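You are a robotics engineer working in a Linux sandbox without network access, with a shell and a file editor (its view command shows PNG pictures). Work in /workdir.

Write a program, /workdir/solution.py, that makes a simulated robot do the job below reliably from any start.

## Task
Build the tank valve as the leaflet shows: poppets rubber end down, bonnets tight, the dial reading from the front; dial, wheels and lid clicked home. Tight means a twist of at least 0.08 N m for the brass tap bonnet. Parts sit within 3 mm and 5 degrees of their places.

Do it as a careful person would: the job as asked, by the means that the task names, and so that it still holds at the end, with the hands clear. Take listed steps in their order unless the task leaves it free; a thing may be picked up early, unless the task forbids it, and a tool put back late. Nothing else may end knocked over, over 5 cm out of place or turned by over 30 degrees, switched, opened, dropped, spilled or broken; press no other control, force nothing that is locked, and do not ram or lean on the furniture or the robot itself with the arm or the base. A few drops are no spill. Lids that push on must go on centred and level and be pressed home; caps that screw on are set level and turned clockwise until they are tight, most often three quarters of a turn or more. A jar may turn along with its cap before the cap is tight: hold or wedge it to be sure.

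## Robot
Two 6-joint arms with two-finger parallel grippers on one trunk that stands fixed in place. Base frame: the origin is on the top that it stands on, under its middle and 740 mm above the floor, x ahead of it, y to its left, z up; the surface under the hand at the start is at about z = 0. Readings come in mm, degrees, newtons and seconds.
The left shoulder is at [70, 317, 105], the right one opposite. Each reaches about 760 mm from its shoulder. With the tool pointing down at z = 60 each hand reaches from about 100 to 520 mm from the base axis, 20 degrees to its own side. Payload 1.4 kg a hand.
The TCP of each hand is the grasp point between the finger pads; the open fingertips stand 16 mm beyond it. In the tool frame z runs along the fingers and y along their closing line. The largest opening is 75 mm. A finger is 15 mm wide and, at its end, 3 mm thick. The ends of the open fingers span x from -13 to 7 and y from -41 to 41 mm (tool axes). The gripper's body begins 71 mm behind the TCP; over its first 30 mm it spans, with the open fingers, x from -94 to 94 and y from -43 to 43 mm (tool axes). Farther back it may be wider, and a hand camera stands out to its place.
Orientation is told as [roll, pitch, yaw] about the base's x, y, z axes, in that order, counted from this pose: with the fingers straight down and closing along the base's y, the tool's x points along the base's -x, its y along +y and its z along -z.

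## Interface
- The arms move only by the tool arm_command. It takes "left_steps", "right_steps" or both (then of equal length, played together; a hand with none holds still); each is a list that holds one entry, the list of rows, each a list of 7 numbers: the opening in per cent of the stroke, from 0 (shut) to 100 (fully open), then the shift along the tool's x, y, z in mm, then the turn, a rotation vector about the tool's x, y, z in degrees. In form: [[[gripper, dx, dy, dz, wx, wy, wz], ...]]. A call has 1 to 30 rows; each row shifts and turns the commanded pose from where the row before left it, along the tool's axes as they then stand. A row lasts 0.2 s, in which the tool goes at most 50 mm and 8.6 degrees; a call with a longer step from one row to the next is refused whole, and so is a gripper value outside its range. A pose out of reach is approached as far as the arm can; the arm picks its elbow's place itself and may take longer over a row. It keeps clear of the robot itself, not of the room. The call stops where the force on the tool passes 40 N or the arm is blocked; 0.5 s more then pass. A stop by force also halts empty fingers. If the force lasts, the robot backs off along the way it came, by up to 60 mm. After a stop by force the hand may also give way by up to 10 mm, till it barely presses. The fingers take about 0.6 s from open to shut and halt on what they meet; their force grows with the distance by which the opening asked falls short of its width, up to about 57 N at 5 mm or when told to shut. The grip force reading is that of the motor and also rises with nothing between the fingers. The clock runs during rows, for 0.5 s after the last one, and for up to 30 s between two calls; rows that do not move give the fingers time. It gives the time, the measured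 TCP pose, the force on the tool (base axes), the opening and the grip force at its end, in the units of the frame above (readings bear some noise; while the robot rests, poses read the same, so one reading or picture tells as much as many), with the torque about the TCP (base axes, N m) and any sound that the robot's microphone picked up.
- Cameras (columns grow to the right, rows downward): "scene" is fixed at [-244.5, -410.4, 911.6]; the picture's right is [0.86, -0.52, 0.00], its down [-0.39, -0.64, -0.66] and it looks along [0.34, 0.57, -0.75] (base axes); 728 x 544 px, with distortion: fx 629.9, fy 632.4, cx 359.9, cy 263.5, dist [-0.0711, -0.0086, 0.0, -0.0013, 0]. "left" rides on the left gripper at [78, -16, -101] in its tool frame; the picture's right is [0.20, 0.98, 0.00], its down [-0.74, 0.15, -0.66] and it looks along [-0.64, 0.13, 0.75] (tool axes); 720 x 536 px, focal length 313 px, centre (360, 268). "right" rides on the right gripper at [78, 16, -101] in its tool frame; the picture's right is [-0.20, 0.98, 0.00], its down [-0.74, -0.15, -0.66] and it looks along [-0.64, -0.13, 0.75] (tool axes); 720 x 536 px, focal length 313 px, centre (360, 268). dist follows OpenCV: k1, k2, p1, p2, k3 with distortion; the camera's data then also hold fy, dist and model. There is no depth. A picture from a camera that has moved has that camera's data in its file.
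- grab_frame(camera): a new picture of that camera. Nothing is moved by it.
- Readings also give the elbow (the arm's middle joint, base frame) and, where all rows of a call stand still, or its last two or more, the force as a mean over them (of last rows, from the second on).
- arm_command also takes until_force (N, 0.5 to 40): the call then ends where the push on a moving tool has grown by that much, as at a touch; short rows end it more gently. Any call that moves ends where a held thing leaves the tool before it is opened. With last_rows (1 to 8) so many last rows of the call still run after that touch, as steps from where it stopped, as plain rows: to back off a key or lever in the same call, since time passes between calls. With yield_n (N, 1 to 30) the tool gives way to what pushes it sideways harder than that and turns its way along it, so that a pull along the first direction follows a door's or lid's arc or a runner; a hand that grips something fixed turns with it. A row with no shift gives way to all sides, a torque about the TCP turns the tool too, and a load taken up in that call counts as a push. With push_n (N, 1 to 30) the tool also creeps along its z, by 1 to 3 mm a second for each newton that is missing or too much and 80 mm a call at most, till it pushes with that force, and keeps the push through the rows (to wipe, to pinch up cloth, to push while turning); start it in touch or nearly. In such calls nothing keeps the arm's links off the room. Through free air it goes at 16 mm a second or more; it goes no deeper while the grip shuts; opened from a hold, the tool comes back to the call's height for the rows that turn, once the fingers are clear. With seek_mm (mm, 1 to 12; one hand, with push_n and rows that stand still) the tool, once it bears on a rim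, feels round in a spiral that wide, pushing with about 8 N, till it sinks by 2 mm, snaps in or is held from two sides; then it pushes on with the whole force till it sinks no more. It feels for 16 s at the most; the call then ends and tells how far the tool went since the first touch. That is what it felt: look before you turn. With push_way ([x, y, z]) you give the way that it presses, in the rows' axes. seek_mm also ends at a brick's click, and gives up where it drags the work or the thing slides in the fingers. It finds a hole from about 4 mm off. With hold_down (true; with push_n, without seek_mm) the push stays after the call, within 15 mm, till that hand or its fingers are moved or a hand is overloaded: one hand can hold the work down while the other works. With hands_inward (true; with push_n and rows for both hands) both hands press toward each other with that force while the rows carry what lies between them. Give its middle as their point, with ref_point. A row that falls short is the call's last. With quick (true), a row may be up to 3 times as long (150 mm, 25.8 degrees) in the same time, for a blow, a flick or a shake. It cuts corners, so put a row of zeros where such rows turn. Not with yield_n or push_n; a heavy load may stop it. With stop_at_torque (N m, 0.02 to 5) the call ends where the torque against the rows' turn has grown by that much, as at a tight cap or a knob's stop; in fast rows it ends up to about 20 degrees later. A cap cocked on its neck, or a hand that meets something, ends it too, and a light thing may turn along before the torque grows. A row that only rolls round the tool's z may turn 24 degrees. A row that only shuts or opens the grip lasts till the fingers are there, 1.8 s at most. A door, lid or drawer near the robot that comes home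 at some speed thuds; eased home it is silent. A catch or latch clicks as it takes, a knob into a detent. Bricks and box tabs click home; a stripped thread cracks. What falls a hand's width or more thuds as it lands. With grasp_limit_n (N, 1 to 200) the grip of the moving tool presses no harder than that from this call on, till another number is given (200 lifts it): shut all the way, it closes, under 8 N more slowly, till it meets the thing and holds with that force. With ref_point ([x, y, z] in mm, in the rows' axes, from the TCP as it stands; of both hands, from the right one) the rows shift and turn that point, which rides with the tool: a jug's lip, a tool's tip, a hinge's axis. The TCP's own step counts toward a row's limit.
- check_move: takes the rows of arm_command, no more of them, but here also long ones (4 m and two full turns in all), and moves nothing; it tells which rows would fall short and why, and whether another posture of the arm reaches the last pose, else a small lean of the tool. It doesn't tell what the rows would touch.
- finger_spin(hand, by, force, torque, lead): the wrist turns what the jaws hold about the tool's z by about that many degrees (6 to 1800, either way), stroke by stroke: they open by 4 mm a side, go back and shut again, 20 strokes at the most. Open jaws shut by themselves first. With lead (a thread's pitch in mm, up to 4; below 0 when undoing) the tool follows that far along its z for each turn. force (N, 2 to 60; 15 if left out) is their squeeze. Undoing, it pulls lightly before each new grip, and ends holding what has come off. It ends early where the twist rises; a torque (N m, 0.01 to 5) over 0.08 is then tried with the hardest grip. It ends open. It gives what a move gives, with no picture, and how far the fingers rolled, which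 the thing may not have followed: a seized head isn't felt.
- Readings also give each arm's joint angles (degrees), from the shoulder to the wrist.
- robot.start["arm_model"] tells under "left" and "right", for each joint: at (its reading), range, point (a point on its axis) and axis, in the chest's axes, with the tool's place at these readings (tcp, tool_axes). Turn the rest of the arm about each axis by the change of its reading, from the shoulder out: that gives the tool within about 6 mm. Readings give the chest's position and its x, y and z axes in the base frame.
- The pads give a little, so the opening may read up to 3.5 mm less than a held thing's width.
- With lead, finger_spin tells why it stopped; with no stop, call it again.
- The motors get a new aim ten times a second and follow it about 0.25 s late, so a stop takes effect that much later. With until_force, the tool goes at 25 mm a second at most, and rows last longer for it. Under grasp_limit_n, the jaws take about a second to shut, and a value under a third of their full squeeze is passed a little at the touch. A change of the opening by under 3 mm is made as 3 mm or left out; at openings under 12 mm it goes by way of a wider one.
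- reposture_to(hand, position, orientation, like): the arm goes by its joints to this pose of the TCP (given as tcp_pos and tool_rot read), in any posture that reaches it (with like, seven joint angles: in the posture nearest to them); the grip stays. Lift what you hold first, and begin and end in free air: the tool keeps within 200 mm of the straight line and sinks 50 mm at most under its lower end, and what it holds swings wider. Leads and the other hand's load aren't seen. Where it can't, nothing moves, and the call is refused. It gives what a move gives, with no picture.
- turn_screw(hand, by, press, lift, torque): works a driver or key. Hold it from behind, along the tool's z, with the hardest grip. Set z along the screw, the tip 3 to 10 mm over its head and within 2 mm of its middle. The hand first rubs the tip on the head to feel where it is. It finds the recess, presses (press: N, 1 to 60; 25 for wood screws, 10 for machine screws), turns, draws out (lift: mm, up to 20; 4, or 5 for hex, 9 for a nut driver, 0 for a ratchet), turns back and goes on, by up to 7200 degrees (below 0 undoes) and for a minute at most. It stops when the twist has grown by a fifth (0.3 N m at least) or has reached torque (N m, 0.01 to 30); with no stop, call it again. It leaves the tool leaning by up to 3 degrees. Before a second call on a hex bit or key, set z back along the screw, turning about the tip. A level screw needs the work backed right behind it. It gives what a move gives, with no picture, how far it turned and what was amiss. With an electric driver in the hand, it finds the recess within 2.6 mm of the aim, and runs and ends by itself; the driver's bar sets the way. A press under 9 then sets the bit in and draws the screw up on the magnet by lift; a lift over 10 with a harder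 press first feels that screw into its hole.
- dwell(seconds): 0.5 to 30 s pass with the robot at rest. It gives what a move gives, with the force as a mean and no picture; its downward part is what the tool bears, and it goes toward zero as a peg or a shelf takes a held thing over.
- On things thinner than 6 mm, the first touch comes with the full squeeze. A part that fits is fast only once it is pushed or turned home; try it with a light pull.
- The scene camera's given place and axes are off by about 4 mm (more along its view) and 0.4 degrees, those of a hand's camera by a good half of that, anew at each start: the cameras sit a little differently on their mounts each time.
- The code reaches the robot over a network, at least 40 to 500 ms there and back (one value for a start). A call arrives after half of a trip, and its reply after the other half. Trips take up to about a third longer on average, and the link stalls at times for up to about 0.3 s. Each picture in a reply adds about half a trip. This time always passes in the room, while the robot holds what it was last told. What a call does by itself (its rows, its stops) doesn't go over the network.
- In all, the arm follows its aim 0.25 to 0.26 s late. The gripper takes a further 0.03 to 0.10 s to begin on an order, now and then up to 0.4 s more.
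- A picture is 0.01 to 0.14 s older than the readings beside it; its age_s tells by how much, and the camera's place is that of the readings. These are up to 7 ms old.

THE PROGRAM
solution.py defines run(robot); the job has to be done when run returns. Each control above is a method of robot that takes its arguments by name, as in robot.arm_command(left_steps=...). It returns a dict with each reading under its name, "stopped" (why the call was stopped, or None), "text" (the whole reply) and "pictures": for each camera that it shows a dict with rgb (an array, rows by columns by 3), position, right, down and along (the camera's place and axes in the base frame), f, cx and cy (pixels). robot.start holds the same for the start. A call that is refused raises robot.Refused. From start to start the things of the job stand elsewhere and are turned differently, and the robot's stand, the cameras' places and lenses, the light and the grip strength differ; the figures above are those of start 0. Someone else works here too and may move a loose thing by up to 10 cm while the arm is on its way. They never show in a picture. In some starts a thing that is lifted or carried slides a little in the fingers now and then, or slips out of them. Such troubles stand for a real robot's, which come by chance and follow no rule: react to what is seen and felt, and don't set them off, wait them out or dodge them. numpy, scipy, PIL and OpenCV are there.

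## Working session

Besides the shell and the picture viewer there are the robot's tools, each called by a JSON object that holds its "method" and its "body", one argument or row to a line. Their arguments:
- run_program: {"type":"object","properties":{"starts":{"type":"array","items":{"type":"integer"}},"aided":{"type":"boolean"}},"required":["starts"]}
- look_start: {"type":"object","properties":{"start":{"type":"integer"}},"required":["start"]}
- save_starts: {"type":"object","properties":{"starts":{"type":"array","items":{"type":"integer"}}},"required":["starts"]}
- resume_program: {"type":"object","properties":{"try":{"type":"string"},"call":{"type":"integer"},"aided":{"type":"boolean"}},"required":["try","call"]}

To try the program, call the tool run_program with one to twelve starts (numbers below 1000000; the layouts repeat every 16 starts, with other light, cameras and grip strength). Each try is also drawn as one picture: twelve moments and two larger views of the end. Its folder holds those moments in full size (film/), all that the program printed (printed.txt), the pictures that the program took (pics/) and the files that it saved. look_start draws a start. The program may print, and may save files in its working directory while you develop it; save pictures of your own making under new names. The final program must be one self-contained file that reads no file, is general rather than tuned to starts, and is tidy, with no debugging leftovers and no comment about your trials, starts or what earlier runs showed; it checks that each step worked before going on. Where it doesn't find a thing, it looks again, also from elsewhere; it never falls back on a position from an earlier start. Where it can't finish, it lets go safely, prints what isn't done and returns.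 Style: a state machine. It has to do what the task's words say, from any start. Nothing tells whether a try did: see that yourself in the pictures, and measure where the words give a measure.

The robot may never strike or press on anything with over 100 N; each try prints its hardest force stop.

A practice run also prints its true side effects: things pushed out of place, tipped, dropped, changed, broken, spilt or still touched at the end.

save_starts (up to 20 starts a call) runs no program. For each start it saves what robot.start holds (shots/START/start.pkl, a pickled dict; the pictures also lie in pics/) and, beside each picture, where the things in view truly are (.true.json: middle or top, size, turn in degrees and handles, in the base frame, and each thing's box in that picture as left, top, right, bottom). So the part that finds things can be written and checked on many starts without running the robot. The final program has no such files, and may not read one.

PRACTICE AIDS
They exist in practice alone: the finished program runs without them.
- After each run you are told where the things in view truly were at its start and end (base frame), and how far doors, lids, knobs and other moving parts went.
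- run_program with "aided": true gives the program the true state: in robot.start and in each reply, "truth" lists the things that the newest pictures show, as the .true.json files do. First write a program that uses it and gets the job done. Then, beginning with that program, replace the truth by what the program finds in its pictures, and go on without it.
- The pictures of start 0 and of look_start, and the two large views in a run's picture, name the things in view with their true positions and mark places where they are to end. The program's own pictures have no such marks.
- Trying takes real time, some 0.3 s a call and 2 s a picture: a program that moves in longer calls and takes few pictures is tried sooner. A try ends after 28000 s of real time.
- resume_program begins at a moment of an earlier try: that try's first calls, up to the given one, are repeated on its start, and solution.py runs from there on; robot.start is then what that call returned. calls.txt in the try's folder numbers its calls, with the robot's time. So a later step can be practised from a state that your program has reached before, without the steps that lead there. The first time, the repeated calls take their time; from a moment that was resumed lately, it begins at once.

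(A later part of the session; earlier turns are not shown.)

{"method": "run_program", "body": {
  "starts": [238,239,240,241,242,243,244,245,246,247,248,249]
}}

```text
start 238: the program ran to its end; ended at 992 s after 488 calls; force stops 0; side effects: none; picture: runs/042_start238/film.png
truly, at the start (base frame, mm): tap poppet middle [128.0, -10.0, 24.0], turned -119.0 degrees; tap poppet middle [109.0, -45.0, 24.0], turned -119.0 degrees; gauge magnet rotor middle [336.0, -13.0, 10.0], turned 57.0 degrees; yellow valve housing middle [83.0, -614.0, 38.0], turned 24.0 degrees; vent hose stub middle [409.0, -454.0, 19.0], turned 54.0 degrees; vent hose stub middle [267.0, -313.0, 19.0], turned 66.0 degrees; brass tap bonnet middle [173.0, 106.0, 16.0], turned -85.0 degrees; red hand wheel middle [341.0, -84.0, 8.0], turned 81.0 degrees; brass tap bonnet middle [380.0, 244.0, 11.0], turned 87.0 degrees; green hand wheel middle [149.0, -208.0, 8.0], turned 24.0 degrees; level dial middle [265.0, 206.0, 8.0], turned -152.0 degrees; clear housing lid middle [480.0, 112.0, 14.0], turned -64.0 degrees; tank valve leaflet middle [624.0, -258.0, 133.0], turned -85.0 degrees; small drilled block middle [118.0, -27.0, 11.0], turned -119.0 degrees
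truly, at the end (base frame, mm): yellow valve housing middle [315.0, -200.0, 78.0], turned -90.0 degrees; vent hose stub middle [316.0, -122.0, 97.0], turned 90.0 degrees; vent hose stub middle [316.0, -278.0, 97.0], turned -90.0 degrees; brass tap bonnet middle [329.0, -173.0, 88.0], turned -120.0 degrees; red hand wheel middle [329.0, -173.0, 101.0], turned -60.0 degrees; brass tap bonnet middle [329.0, -227.0, 88.0], turned 121.0 degrees; green hand wheel middle [329.0, -227.0, 101.0], turned -90.0 degrees; level dial middle [293.0, -200.0, 82.0], turned -90.0 degrees; clear housing lid middle [315.0, -200.0, 123.0], turned -90.0 degrees
The valve is built.

start 239: the program ran to its end; ended at 1217 s after 513 calls; force stops 0; side effects: none; picture: runs/042_start239/film.png
truly, at the start (base frame, mm): tap poppet middle [163.0, 62.0, 24.0], turned -70.0 degrees; tap poppet middle [245.0, 32.0, 14.0], turned 101.0 degrees; gauge magnet rotor middle [352.0, 215.0, 10.0], turned 166.0 degrees; yellow valve housing middle [352.0, -361.0, 38.0], turned -18.0 degrees; vent hose stub middle [131.0, -465.0, 19.0], turned -7.0 degrees; vent hose stub middle [464.0, -98.0, 19.0], turned -26.0 degrees; brass tap bonnet middle [287.0, 78.0, 11.0], turned 119.0 degrees; red hand wheel middle [145.0, -133.0, 8.0], turned 3.0 degrees; brass tap bonnet middle [273.0, 192.0, 11.0], turned 91.0 degrees; green hand wheel middle [198.0, 205.0, 8.0], turned 23.0 degrees; level dial middle [437.0, 302.0, 8.0], turned -114.0 degrees; clear housing lid middle [508.0, 160.0, 14.0], turned 144.0 degrees; tank valve leaflet middle [642.0, -175.0, 133.0], turned -85.0 degrees; small drilled block middle [170.0, 43.0, 11.0], turned -70.0 degrees
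truly, at the end (base frame, mm): yellow valve housing middle [315.0, -100.0, 78.0], turned 90.0 degrees; vent hose stub middle [315.0, -22.0, 97.0], turned 90.0 degrees; vent hose stub middle [315.0, -177.0, 97.0], turned -90.0 degrees; brass tap bonnet middle [329.0, -73.0, 88.0], turned 61.0 degrees; red hand wheel middle [329.0, -73.0, 101.0], turned 60.0 degrees; brass tap bonnet middle [329.0, -127.0, 88.0], turned -180.0 degrees; green hand wheel middle [329.0, -127.0, 101.0], turned -150.0 degrees; level dial middle [293.0, -100.0, 82.0], turned -89.0 degrees; clear housing lid middle [315.0, -100.0, 123.0], turned 90.0 degrees
The valve is built.

start 240: the program ran to its end; ended at 1024 s after 499 calls; force stops 0; side effects: none; picture: runs/042_start240/film.png
truly, at the start (base frame, mm): tap poppet middle [156.0, 453.0, 24.0], turned -73.0 degrees; tap poppet middle [168.0, 415.0, 24.0], turned -73.0 degrees; gauge magnet rotor middle [340.0, 667.0, 10.0], turned -47.0 degrees; yellow valve housing middle [380.0, 0.0, 38.0], turned -169.0 degrees; vent hose stub middle [245.0, 59.0, 19.0], turned 179.0 degrees; vent hose stub middle [126.0, -158.0, 19.0], turned -62.0 degrees; brass tap bonnet middle [268.0, 510.0, 11.0], turned 38.0 degrees; red hand wheel middle [478.0, 231.0, 8.0], turned -73.0 degrees; brass tap bonnet middle [217.0, 573.0, 11.0], turned -135.0 degrees; green hand wheel middle [89.0, 641.0, 8.0], turned -93.0 degrees; level dial middle [302.0, 571.0, 8.0], turned -82.0 degrees; clear housing lid middle [426.0, 495.0, 14.0], turned -82.0 degrees; small drilled block middle [162.0, 434.0, 11.0], turned -73.0 degrees
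truly, at the end (base frame, mm): yellow valve housing middle [315.0, 250.0, 78.0], turned -90.0 degrees; vent hose stub middle [315.0, 173.0, 97.0], turned -90.0 degrees; vent hose stub middle [316.0, 328.0, 97.0], turned 90.0 degrees; brass tap bonnet middle [329.0, 223.0, 88.0], turned -120.0 degrees; red hand wheel middle [329.0, 277.0, 101.0], turned 120.0 degrees; brass tap bonnet middle [329.0, 277.0, 88.0], turned 121.0 degrees; green hand wheel middle [329.0, 223.0, 101.0], turned 60.0 degrees; level dial middle [293.0, 250.0, 82.0], turned -89.0 degrees; clear housing lid middle [315.0, 250.0, 123.0], turned -90.0 degrees
The valve is built.

start 241: the program ran to its end; ended at 1255 s after 543 calls; force stops 0; side effects: none; picture: runs/042_start241/film.png
truly, at the start (base frame, mm): tap poppet middle [187.0, -86.0, 24.0], turned -94.0 degrees; tap poppet middle [333.0, -135.0, 14.0], turned -8.0 degrees; yellow valve housing middle [135.0, -530.0, 38.0], turned 45.0 degrees; vent hose stub middle [374.0, -459.0, 19.0], turned 172.0 degrees; vent hose stub middle [199.0, -747.0, 19.0], turned 72.0 degrees; brass tap bonnet middle [275.0, -43.0, 16.0], turned -129.0 degrees; red hand wheel middle [406.0, -183.0, 8.0], turned 66.0 degrees; brass tap bonnet middle [188.0, 34.0, 11.0], turned 152.0 degrees; green hand wheel middle [382.0, 188.0, 8.0], turned -90.0 degrees; level dial middle [358.0, 63.0, 8.0], turned -79.0 degrees; clear housing lid middle [520.0, 37.0, 14.0], turned -76.0 degrees; tank valve leaflet middle [596.0, -353.0, 133.0], turned -91.0 degrees; small drilled block middle [186.0, -106.0, 11.0], turned -94.0 degrees
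truly, at the end (base frame, mm): gauge magnet rotor middle [293.0, -300.0, 72.0], turned -112.0 degrees; yellow valve housing middle [315.0, -300.0, 78.0], turned 90.0 degrees; vent hose stub middle [315.0, -222.0, 97.0], turned 90.0 degrees; vent hose stub middle [315.0, -377.0, 97.0], turned -90.0 degrees; brass tap bonnet middle [329.0, -273.0, 88.0], turned 128.0 degrees; red hand wheel middle [329.0, -273.0, 101.0], turned 150.0 degrees; brass tap bonnet middle [329.0, -327.0, 88.0], turned 60.0 degrees; green hand wheel middle [329.0, -327.0, 101.0], turned -31.0 degrees; level dial middle [293.0, -300.0, 82.0], turned -91.0 degrees; clear housing lid middle [315.0, -300.0, 123.0], turned -90.0 degrees
The valve is built.

start 242: the program ran to its end; ended at 989 s after 497 calls; force stops 0; side effects: none; picture: runs/042_start242/film.png
truly, at the start (base frame, mm): tap poppet middle [125.0, 6.0, 24.0], turned -77.0 degrees; tap poppet middle [171.0, -82.0, 14.0], turned -155.0 degrees; gauge magnet rotor middle [362.0, 300.0, 10.0], turned 77.0 degrees; yellow valve housing middle [378.0, -347.0, 38.0], turned 87.0 degrees; vent hose stub middle [236.0, -237.0, 19.0], turned 119.0 degrees; vent hose stub middle [350.0, -483.0, 19.0], turned 30.0 degrees; brass tap bonnet middle [319.0, 83.0, 16.0], turned -98.0 degrees; brass tap bonnet middle [154.0, 176.0, 16.0], turned -51.0 degrees; green hand wheel middle [278.0, 326.0, 8.0], turned 77.0 degrees; level dial middle [318.0, 187.0, 8.0], turned 148.0 degrees; clear housing lid middle [455.0, 144.0, 14.0], turned 33.0 degrees; tank valve leaflet middle [578.0, -278.0, 133.0], turned -89.0 degrees; small drilled block middle [129.0, -14.0, 11.0], turned -77.0 degrees
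truly, at the end (base frame, mm): yellow valve housing middle [315.0, -100.0, 78.0], turned 90.0 degrees; vent hose stub middle [315.0, -178.0, 97.0], turned -90.0 degrees; vent hose stub middle [316.0, -22.0, 97.0], turned 90.0 degrees; brass tap bonnet middle [329.0, -73.0, 88.0], turned -120.0 degrees; red hand wheel middle [329.0, -73.0, 101.0], turned 30.0 degrees; brass tap bonnet middle [329.0, -127.0, 88.0], turned -120.0 degrees; green hand wheel middle [329.0, -127.0, 101.0], turned 90.0 degrees; level dial middle [293.0, -100.0, 82.0], turned -91.0 degrees; clear housing lid middle [315.0, -100.0, 123.0], turned -90.0 degrees
The valve is built.

start 243: the program ran to its end; ended at 1084 s after 545 calls; force stops 0; side effects: none; picture: runs/042_start243/film.png
truly, at the start (base frame, mm): tap poppet middle [174.0, 80.0, 24.0], turned -76.0 degrees; tap poppet middle [192.0, -69.0, 14.0], turned 35.0 degrees; gauge magnet rotor middle [414.0, 0.0, 10.0], turned -63.0 degrees; yellow valve housing middle [425.0, -323.0, 38.0], turned -149.0 degrees; vent hose stub middle [406.0, -459.0, 19.0], turned 43.0 degrees; brass tap bonnet middle [328.0, 185.0, 16.0], turned -104.0 degrees; red hand wheel middle [129.0, -86.0, 8.0], turned -86.0 degrees; brass tap bonnet middle [173.0, 272.0, 11.0], turned 11.0 degrees; green hand wheel middle [50.0, 98.0, 8.0], turned 27.0 degrees; level dial middle [321.0, 236.0, 8.0], turned -94.0 degrees; clear housing lid middle [446.0, 119.0, 14.0], turned 174.0 degrees; tank valve leaflet middle [653.0, -135.0, 133.0], turned -91.0 degrees; small drilled block middle [179.0, 60.0, 11.0], turned -76.0 degrees
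truly, at the end (base frame, mm): yellow valve housing middle [315.0, -100.0, 78.0], turned -90.0 degrees; vent hose stub middle [315.0, -23.0, 97.0], turned 90.0 degrees; vent hose stub middle [315.0, -178.0, 97.0], turned -90.0 degrees; brass tap bonnet middle [329.0, -73.0, 88.0], turned -180.0 degrees; red hand wheel middle [329.0, -73.0, 101.0], turned -90.0 degrees; brass tap bonnet middle [329.0, -127.0, 88.0], turned 179.0 degrees; level dial middle [293.0, -100.0, 82.0], turned -90.0 degrees; clear housing lid middle [315.0, -100.0, 123.0], turned 90.0 degrees
Setback: the right bonnet does not go in
The valve is built.

start 244: the program ran to its end; ended at 1142 s after 537 calls; force stops 0; side effects: none; picture: runs/042_start244/film.png
truly, at the start (base frame, mm): tap poppet middle [352.0, 145.0, 24.0], turned -69.0 degrees; tap poppet middle [366.0, 108.0, 24.0], turned -69.0 degrees; gauge magnet rotor middle [416.0, 47.0, 10.0], turned -100.0 degrees; yellow valve housing middle [429.0, -302.0, 38.0], turned -80.0 degrees; vent hose stub middle [143.0, -159.0, 19.0], turned 24.0 degrees; brass tap bonnet middle [162.0, 96.0, 16.0], turned -123.0 degrees; red hand wheel middle [219.0, 57.0, 8.0], turned 32.0 degrees; level dial middle [410.0, 297.0, 8.0], turned -120.0 degrees; clear housing lid middle [593.0, 174.0, 14.0], turned -88.0 degrees; small drilled block middle [359.0, 126.0, 11.0], turned -69.0 degrees; tank valve leaflet middle [667.0, -224.0, 133.0], turned -90.0 degrees
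truly, at the end (base frame, mm): yellow valve housing middle [315.0, -100.0, 78.0], turned -90.0 degrees; vent hose stub middle [315.0, -178.0, 97.0], turned -90.0 degrees; vent hose stub middle [316.0, -23.0, 97.0], turned 90.0 degrees; brass tap bonnet middle [329.0, -127.0, 88.0], turned 180.0 degrees; red hand wheel middle [329.0, -73.0, 101.0], turned -90.0 degrees; brass tap bonnet middle [329.0, -73.0, 88.0], turned 59.0 degrees; green hand wheel middle [329.0, -127.0, 101.0], turned 120.0 degrees; level dial middle [293.0, -100.0, 82.0], turned -90.0 degrees; clear housing lid middle [315.0, -100.0, 123.0], turned 180.0 degrees
Setback: the bonnet has slipped out of the fingers
Setback: the dial has slipped out of the fingers
The valve is built.

start 245: the program ran to its end; ended at 1042 s after 532 calls; force stops 0; side effects: none; picture: runs/042_start245/film.png
truly, at the start (base frame, mm): tap poppet middle [276.0, -59.0, 24.0], turned -54.0 degrees; tap poppet middle [357.0, -152.0, 14.0], turned -14.0 degrees; yellow valve housing middle [150.0, -520.0, 38.0], turned -148.0 degrees; vent hose stub middle [402.0, -553.0, 19.0], turned -39.0 degrees; vent hose stub middle [499.0, -360.0, 19.0], turned 6.0 degrees; brass tap bonnet middle [166.0, 28.0, 11.0], turned 174.0 degrees; red hand wheel middle [262.0, -166.0, 8.0], turned 27.0 degrees; brass tap bonnet middle [262.0, 18.0, 16.0], turned -57.0 degrees; green hand wheel middle [467.0, 64.0, 8.0], turned 99.0 degrees; level dial middle [255.0, 75.0, 8.0], turned 20.0 degrees; clear housing lid middle [457.0, -83.0, 14.0], turned 179.0 degrees; tank valve leaflet middle [660.0, -353.0, 133.0], turned -89.0 degrees; small drilled block middle [287.0, -75.0, 11.0], turned -54.0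 degrees
truly, at the end (base frame, mm): tap poppet middle [329.0, -273.0, 76.0], turned 140.0 degrees; tap poppet middle [329.0, -327.0, 76.0], turned 1.0 degrees; gauge magnet rotor middle [293.0, -300.0, 72.0], turned 151.0 degrees; yellow valve housing middle [315.0, -300.0, 78.0], turned -90.0 degrees; vent hose stub middle [316.0, -378.0, 97.0], turned -90.0 degrees; vent hose stub middle [316.0, -222.0, 97.0], turned 90.0 degrees; brass tap bonnet middle [329.0, -327.0, 88.0], turned -120.0 degrees; red hand wheel middle [329.0, -273.0, 101.0], turned -60.0 degrees; brass tap bonnet middle [329.0, -273.0, 88.0], turned -120.0 degrees; green hand wheel middle [329.0, -327.0, 101.0], turned 59.0 degrees; level dial middle [293.0, -300.0, 82.0], turned -91.0 degrees; clear housing lid middle [315.0, -300.0, 123.0], turned -180.0 degrees
The valve is built.

start 246: the program ran to its end; ended at 1179 s after 525 calls; force stops 0; side effects: none; picture: runs/042_start246/film.png
truly, at the start (base frame, mm): tap poppet middle [168.0, -63.0, 24.0], turned -96.0 degrees; tap poppet middle [281.0, -34.0, 14.0], turned 34.0 degrees; gauge magnet rotor middle [289.0, 95.0, 10.0], turned -34.0 degrees; yellow valve housing middle [107.0, -619.0, 38.0], turned -116.0 degrees; vent hose stub middle [243.0, -303.0, 19.0], turned -65.0 degrees; brass tap bonnet middle [294.0, 15.0, 16.0], turned -74.0 degrees; red hand wheel middle [507.0, -83.0, 8.0], turned -110.0 degrees; brass tap bonnet middle [266.0, 176.0, 11.0], turned 154.0 degrees; green hand wheel middle [203.0, 80.0, 8.0], turned 170.0 degrees; level dial middle [402.0, 35.0, 8.0], turned -96.0 degrees; clear housing lid middle [556.0, 137.0, 14.0], turned -109.0 degrees; tank valve leaflet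 middle [537.0, -414.0, 133.0], turned -98.0 degrees; small drilled block middle [166.0, -82.0, 11.0], turned -96.0 degrees
truly, at the end (base frame, mm): yellow valve housing middle [315.0, -200.0, 78.0], turned -90.0 degrees; vent hose stub middle [316.0, -122.0, 97.0], turned 90.0 degrees; vent hose stub middle [315.0, -278.0, 97.0], turned -90.0 degrees; brass tap bonnet middle [329.0, -173.0, 88.0], turned -121.0 degrees; red hand wheel middle [329.0, -173.0, 101.0], turned -179.0 degrees; brass tap bonnet middle [329.0, -227.0, 88.0], turned -60.0 degrees; green hand wheel middle [329.0, -227.0, 101.0], turned 120.0 degrees; level dial middle [293.0, -200.0, 82.0], turned -91.0 degrees; clear housing lid middle [315.0, -200.0, 123.0], turned -90.0 degrees
The valve is built.

start 247: the program ran to its end; ended at 1114 s after 520 calls; force stops 0; side effects: none; picture: runs/042_start247/film.png
truly, at the start (base frame, mm): tap poppet middle [380.0, 125.0, 24.0], turned -99.0 degrees; tap poppet middle [173.0, -78.0, 14.0], turned 62.0 degrees; gauge magnet rotor middle [457.0, -43.0, 10.0], turned 147.0 degrees; yellow valve housing middle [313.0, -405.0, 38.0], turned -169.0 degrees; vent hose stub middle [400.0, -236.0, 19.0], turned 120.0 degrees; vent hose stub middle [146.0, -191.0, 19.0], turned -93.0 degrees; brass tap bonnet middle [137.0, 181.0, 16.0], turned -86.0 degrees; red hand wheel middle [260.0, 147.0, 8.0], turned 117.0 degrees; brass tap bonnet middle [232.0, 254.0, 11.0], turned 93.0 degrees; green hand wheel middle [449.0, 63.0, 8.0], turned 80.0 degrees; level dial middle [347.0, 326.0, 8.0], turned 34.0 degrees; clear housing lid middle [572.0, 192.0, 14.0], turned 107.0 degrees; small drilled block middle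 [377.0, 105.0, 11.0], turned -99.0 degrees; tank valve leaflet middle [655.0, -268.0, 133.0], turned -96.0 degrees
truly, at the end (base frame, mm): yellow valve housing middle [315.0, -100.0, 78.0], turned -90.0 degrees; vent hose stub middle [315.0, -22.0, 97.0], turned 90.0 degrees; vent hose stub middle [316.0, -178.0, 97.0], turned -90.0 degrees; brass tap bonnet middle [329.0, -73.0, 88.0], turned 60.0 degrees; red hand wheel middle [329.0, -73.0, 101.0], turned 90.0 degrees; brass tap bonnet middle [329.0, -127.0, 88.0], turned -178.0 degrees; green hand wheel middle [329.0, -127.0, 101.0], turned 59.0 degrees; level dial middle [293.0, -100.0, 82.0], turned -92.0 degrees; clear housing lid middle [315.0, -100.0, 123.0], turned 90.0 degrees
The valve is built.

start 248: the program ran to its end; ended at 1219 s after 597 calls; force stops 0; side effects: none; picture: runs/042_start248/film.png
truly, at the start (base frame, mm): tap poppet middle [304.0, 209.0, 24.0], turned -58.0 degrees; tap poppet middle [239.0, 108.0, 14.0], turned -70.0 degrees; gauge magnet rotor middle [447.0, 79.0, 10.0], turned -122.0 degrees; yellow valve housing middle [422.0, -243.0, 38.0], turned 71.0 degrees; vent hose stub middle [294.0, -362.0, 19.0], turned -177.0 degrees; vent hose stub middle [158.0, -210.0, 19.0], turned -14.0 degrees; red hand wheel middle [160.0, 91.0, 8.0], turned 33.0 degrees; brass tap bonnet middle [172.0, 406.0, 11.0], turned -15.0 degrees; green hand wheel middle [463.0, 196.0, 8.0], turned 21.0 degrees; level dial middle [382.0, 410.0, 8.0], turned 67.0 degrees; clear housing lid middle [519.0, 334.0, 14.0], turned 18.0 degrees; small drilled block middle [315.0, 192.0, 11.0], turned -58.0 degrees; tank valve leaflet middle [662.0, -111.0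, 133.0], turned -92.0 degrees
truly, at the end (base frame, mm): yellow valve housing middle [315.0, 0.0, 78.0], turned 90.0 degrees; vent hose stub middle [315.0, -77.0, 97.0], turned -90.0 degrees; vent hose stub middle [316.0, 78.0, 97.0], turned 90.0 degrees; brass tap bonnet middle [329.0, 27.0, 88.0], turned 120.0 degrees; red hand wheel middle [329.0, 27.0, 101.0], turned -30.0 degrees; level dial middle [293.0, 0.0, 82.0], turned -91.0 degrees; clear housing lid middle [315.0, 0.0, 123.0], turned -90.0 degrees; small drilled block middle [315.0, 192.0, 11.0], turned -58.0 degrees
Setback: the right bonnet does not go in
Setback: the bonnet has slipped out of the fingers
Setback: the fingers did not get down to the bonnet
Setback: the fingers did not get down to the bonnet
The valve is built.

start 249: the program ran to its end; ended at 1094 s after 502 calls; force stops 0; side effects: none; picture: runs/042_start249/film.png
truly, at the start (base frame, mm): tap poppet middle [371.0, 178.0, 24.0], turned -65.0 degrees; tap poppet middle [171.0, 82.0, 14.0], turned 175.0 degrees; gauge magnet rotor middle [318.0, 450.0, 10.0], turned 118.0 degrees; yellow valve housing middle [259.0, -244.0, 38.0], turned -160.0 degrees; vent hose stub middle [386.0, -262.0, 19.0], turned 85.0 degrees; vent hose stub middle [421.0, -388.0, 19.0], turned 95.0 degrees; brass tap bonnet middle [145.0, 234.0, 16.0], turned -63.0 degrees; red hand wheel middle [137.0, 1.0, 8.0], turned -103.0 degrees; brass tap bonnet middle [236.0, 252.0, 11.0], turned 120.0 degrees; green hand wheel middle [462.0, 39.0, 8.0], turned -87.0 degrees; level dial middle [331.0, 318.0, 8.0], turned -119.0 degrees; clear housing lid middle [532.0, 373.0, 14.0], turned 88.0 degrees; small drilled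 block middle [379.0, 160.0, 11.0], turned -65.0 degrees; tank valve leaflet middle [633.0, -27.0, 133.0], turned -98.0 degrees
truly, at the end (base frame, mm): yellow valve housing middle [315.0, 0.0, 78.0], turned -90.0 degrees; vent hose stub middle [315.0, 78.0, 97.0], turned 90.0 degrees; vent hose stub middle [315.0, -77.0, 97.0], turned -90.0 degrees; brass tap bonnet middle [329.0, 27.0, 88.0], turned 120.0 degrees; red hand wheel middle [329.0, 27.0, 101.0], turned 180.0 degrees; green hand wheel middle [329.0, -27.0, 101.0], turned -120.0 degrees; level dial middle [293.0, 0.0, 82.0], turned -90.0 degrees; clear housing lid middle [315.0, 0.0, 123.0], turned 0.0 degrees
The valve is built.
```

```bash
cd /workdir; for s in 243 248 249; do ls runs/042_start$s | head; ls runs/042_start$s/pics | grep png | tail -6; done; python3 - <<'E'
import glob
from PIL import Image
ims=[]
for s in (243,248,249):
    f=sorted(glob.glob(f'/workdir/runs/042_start{s}/pics/*.png')+glob.glob(f'/workdir/runs/042_start{s}/pics/*.jpg'))
    f=[x for x in f if 'scene' not in x]
    ims.append([Image.open(x).convert('RGB') for x in (f[-1],f[-8])])
W,H=720,536
M=Image.new('RGB',(W*3,H*2))
for i,p in enumerate(ims):
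    for j,im in enumerate(p): M.paste(im,(i*W,j*H))
M.save('/workdir/v/end042.png')
E
```

```text
calls.txt
film
film.png
pics
printed.txt
solution.py
572_left.png
577_left.png
580_left.png
583_left.png
589_left.png
593_left.png
calls.txt
film
film.png
pics
printed.txt
solution.py
630_left.png
635_left.png
639_left.png
641_left.png
644_left.png
648_left.png
calls.txt
film
film.png
pics
printed.txt
solution.py
534_left.png
539_left.png
542_left.png
545_left.png
547_left.png
551_left.png
```

View /workdir/v/end042.png

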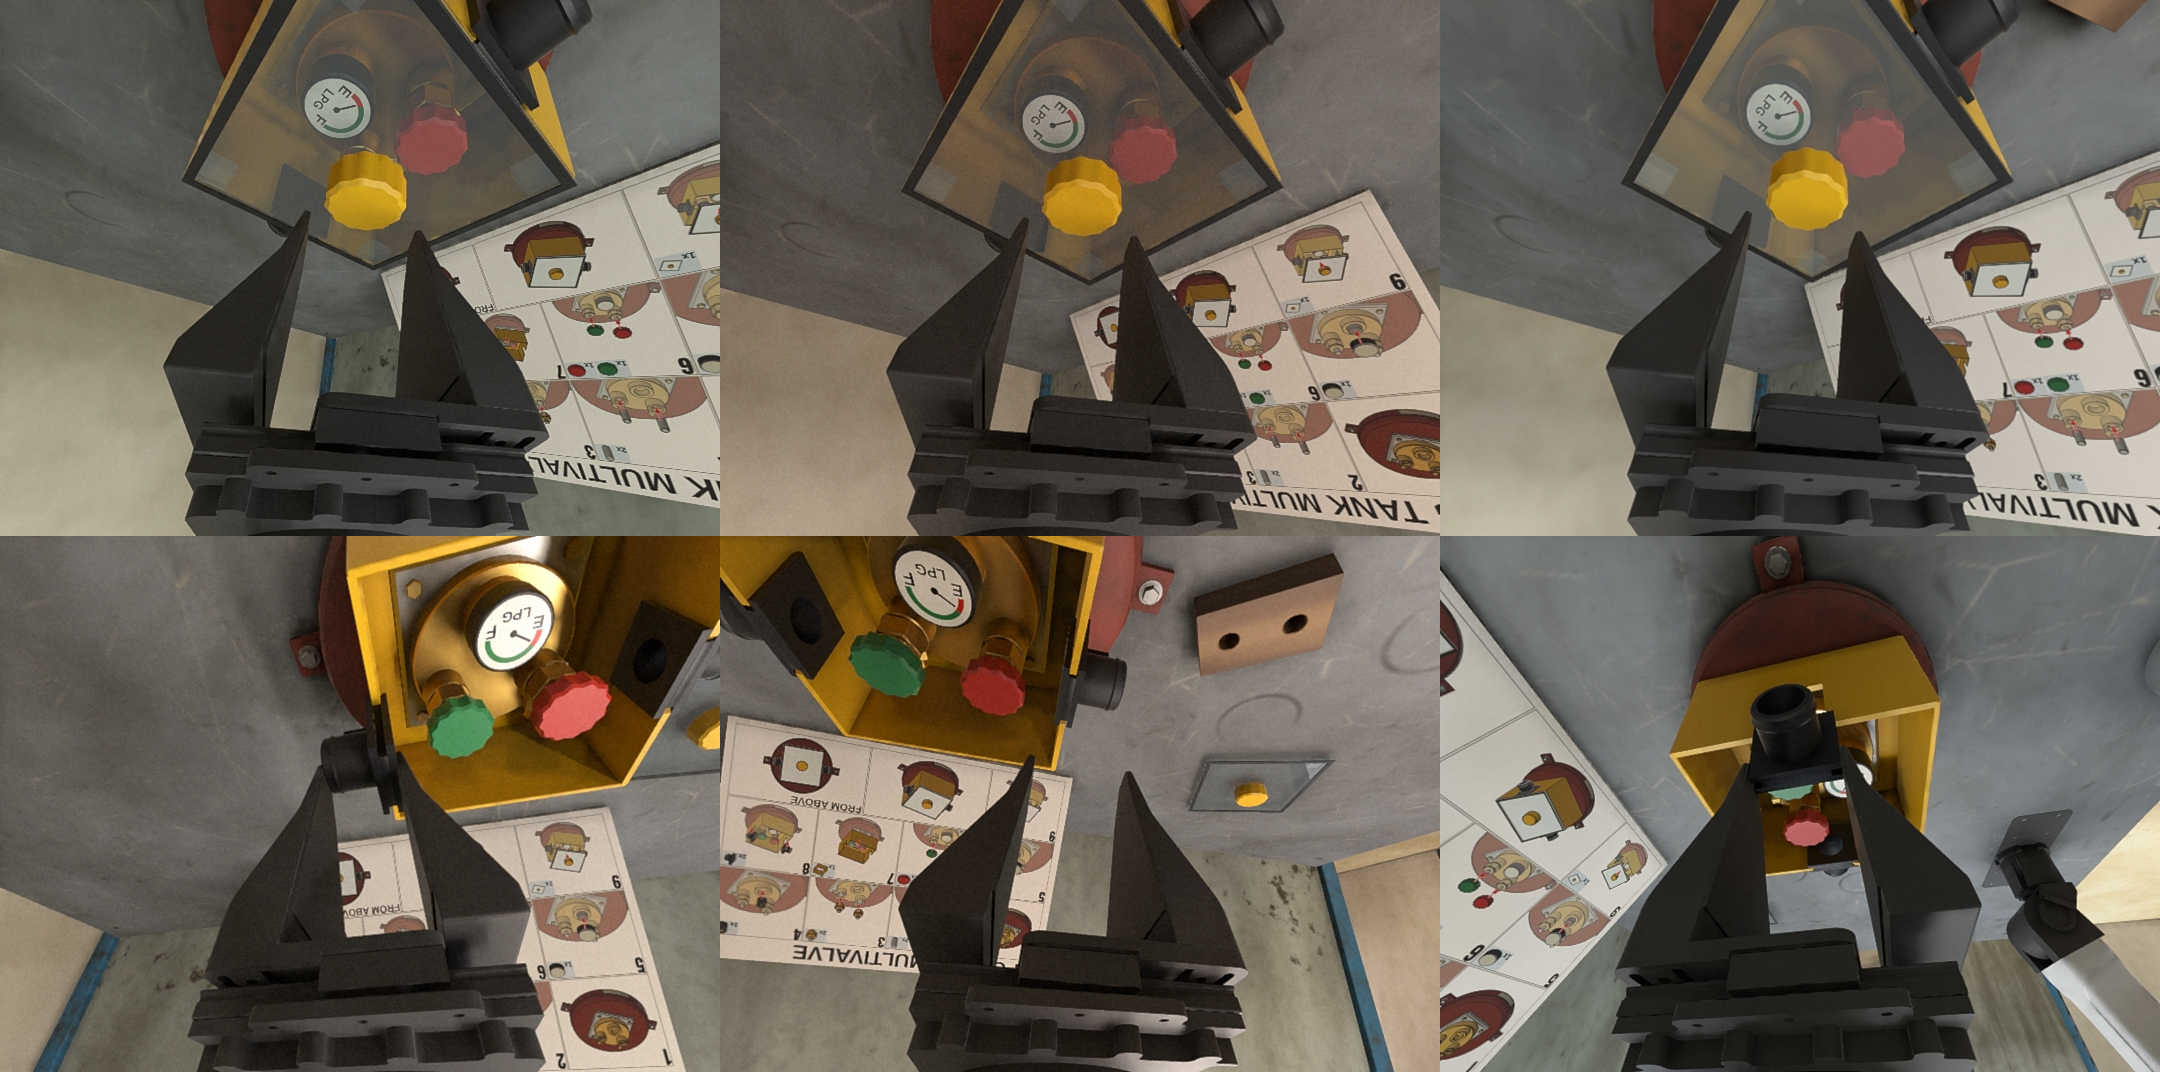

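View /workdir/runs/042_start248/film.png

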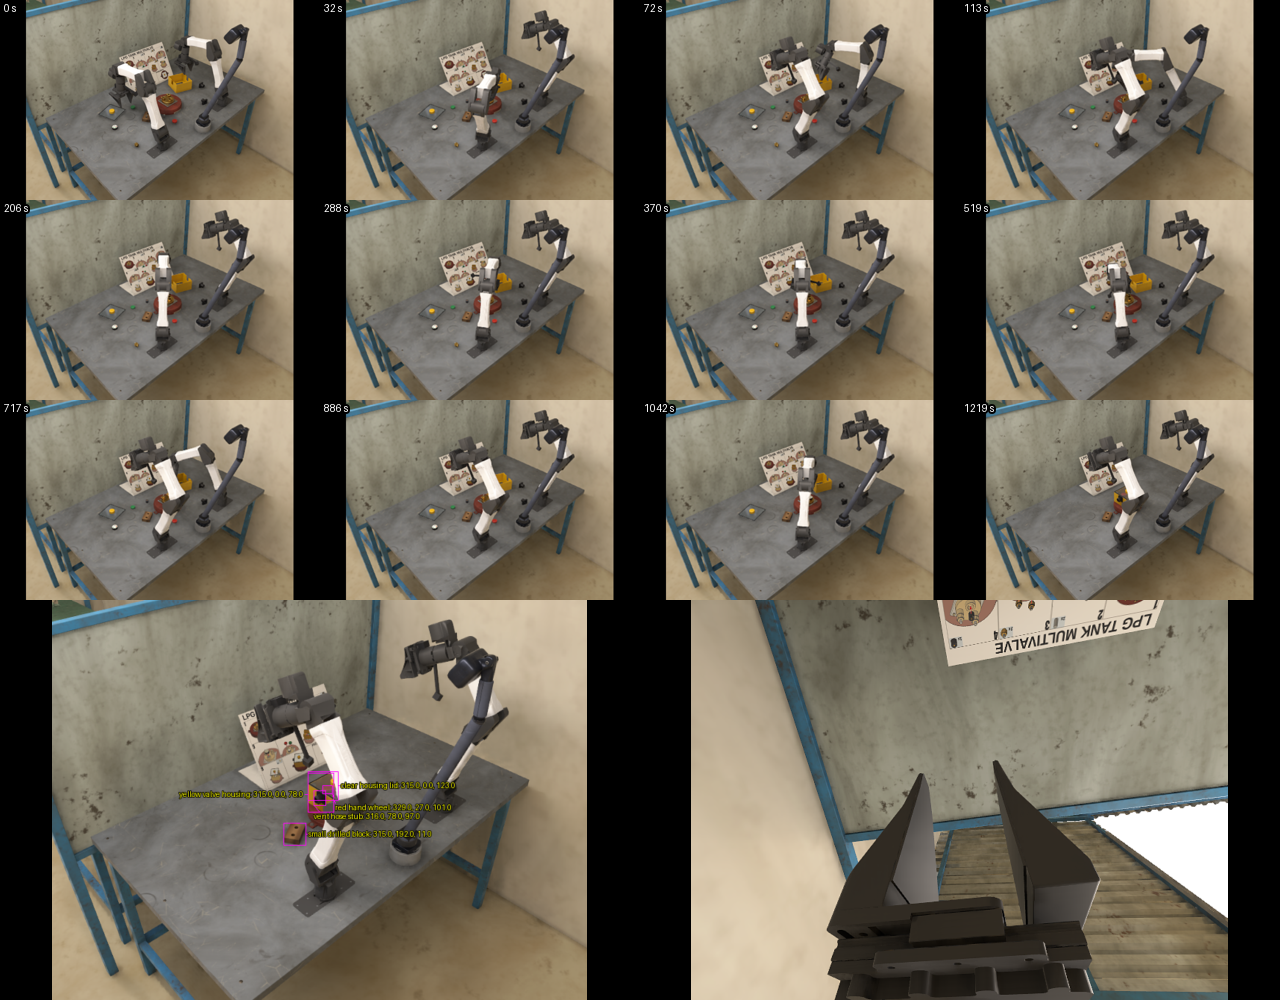

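```bash
cd /workdir; grep -n "stop_at_torque" runs/042_start241/calls.txt | cut -c1-260 | head -30; head -5 runs/042_start241/calls.txt | cut -c1-200
```

```text
1 0.2 s grab_frame
2 4.3 s arm_command
3 5.7 s dwell
4 6.0 s grab_frame
5 10.2 s arm_command
```

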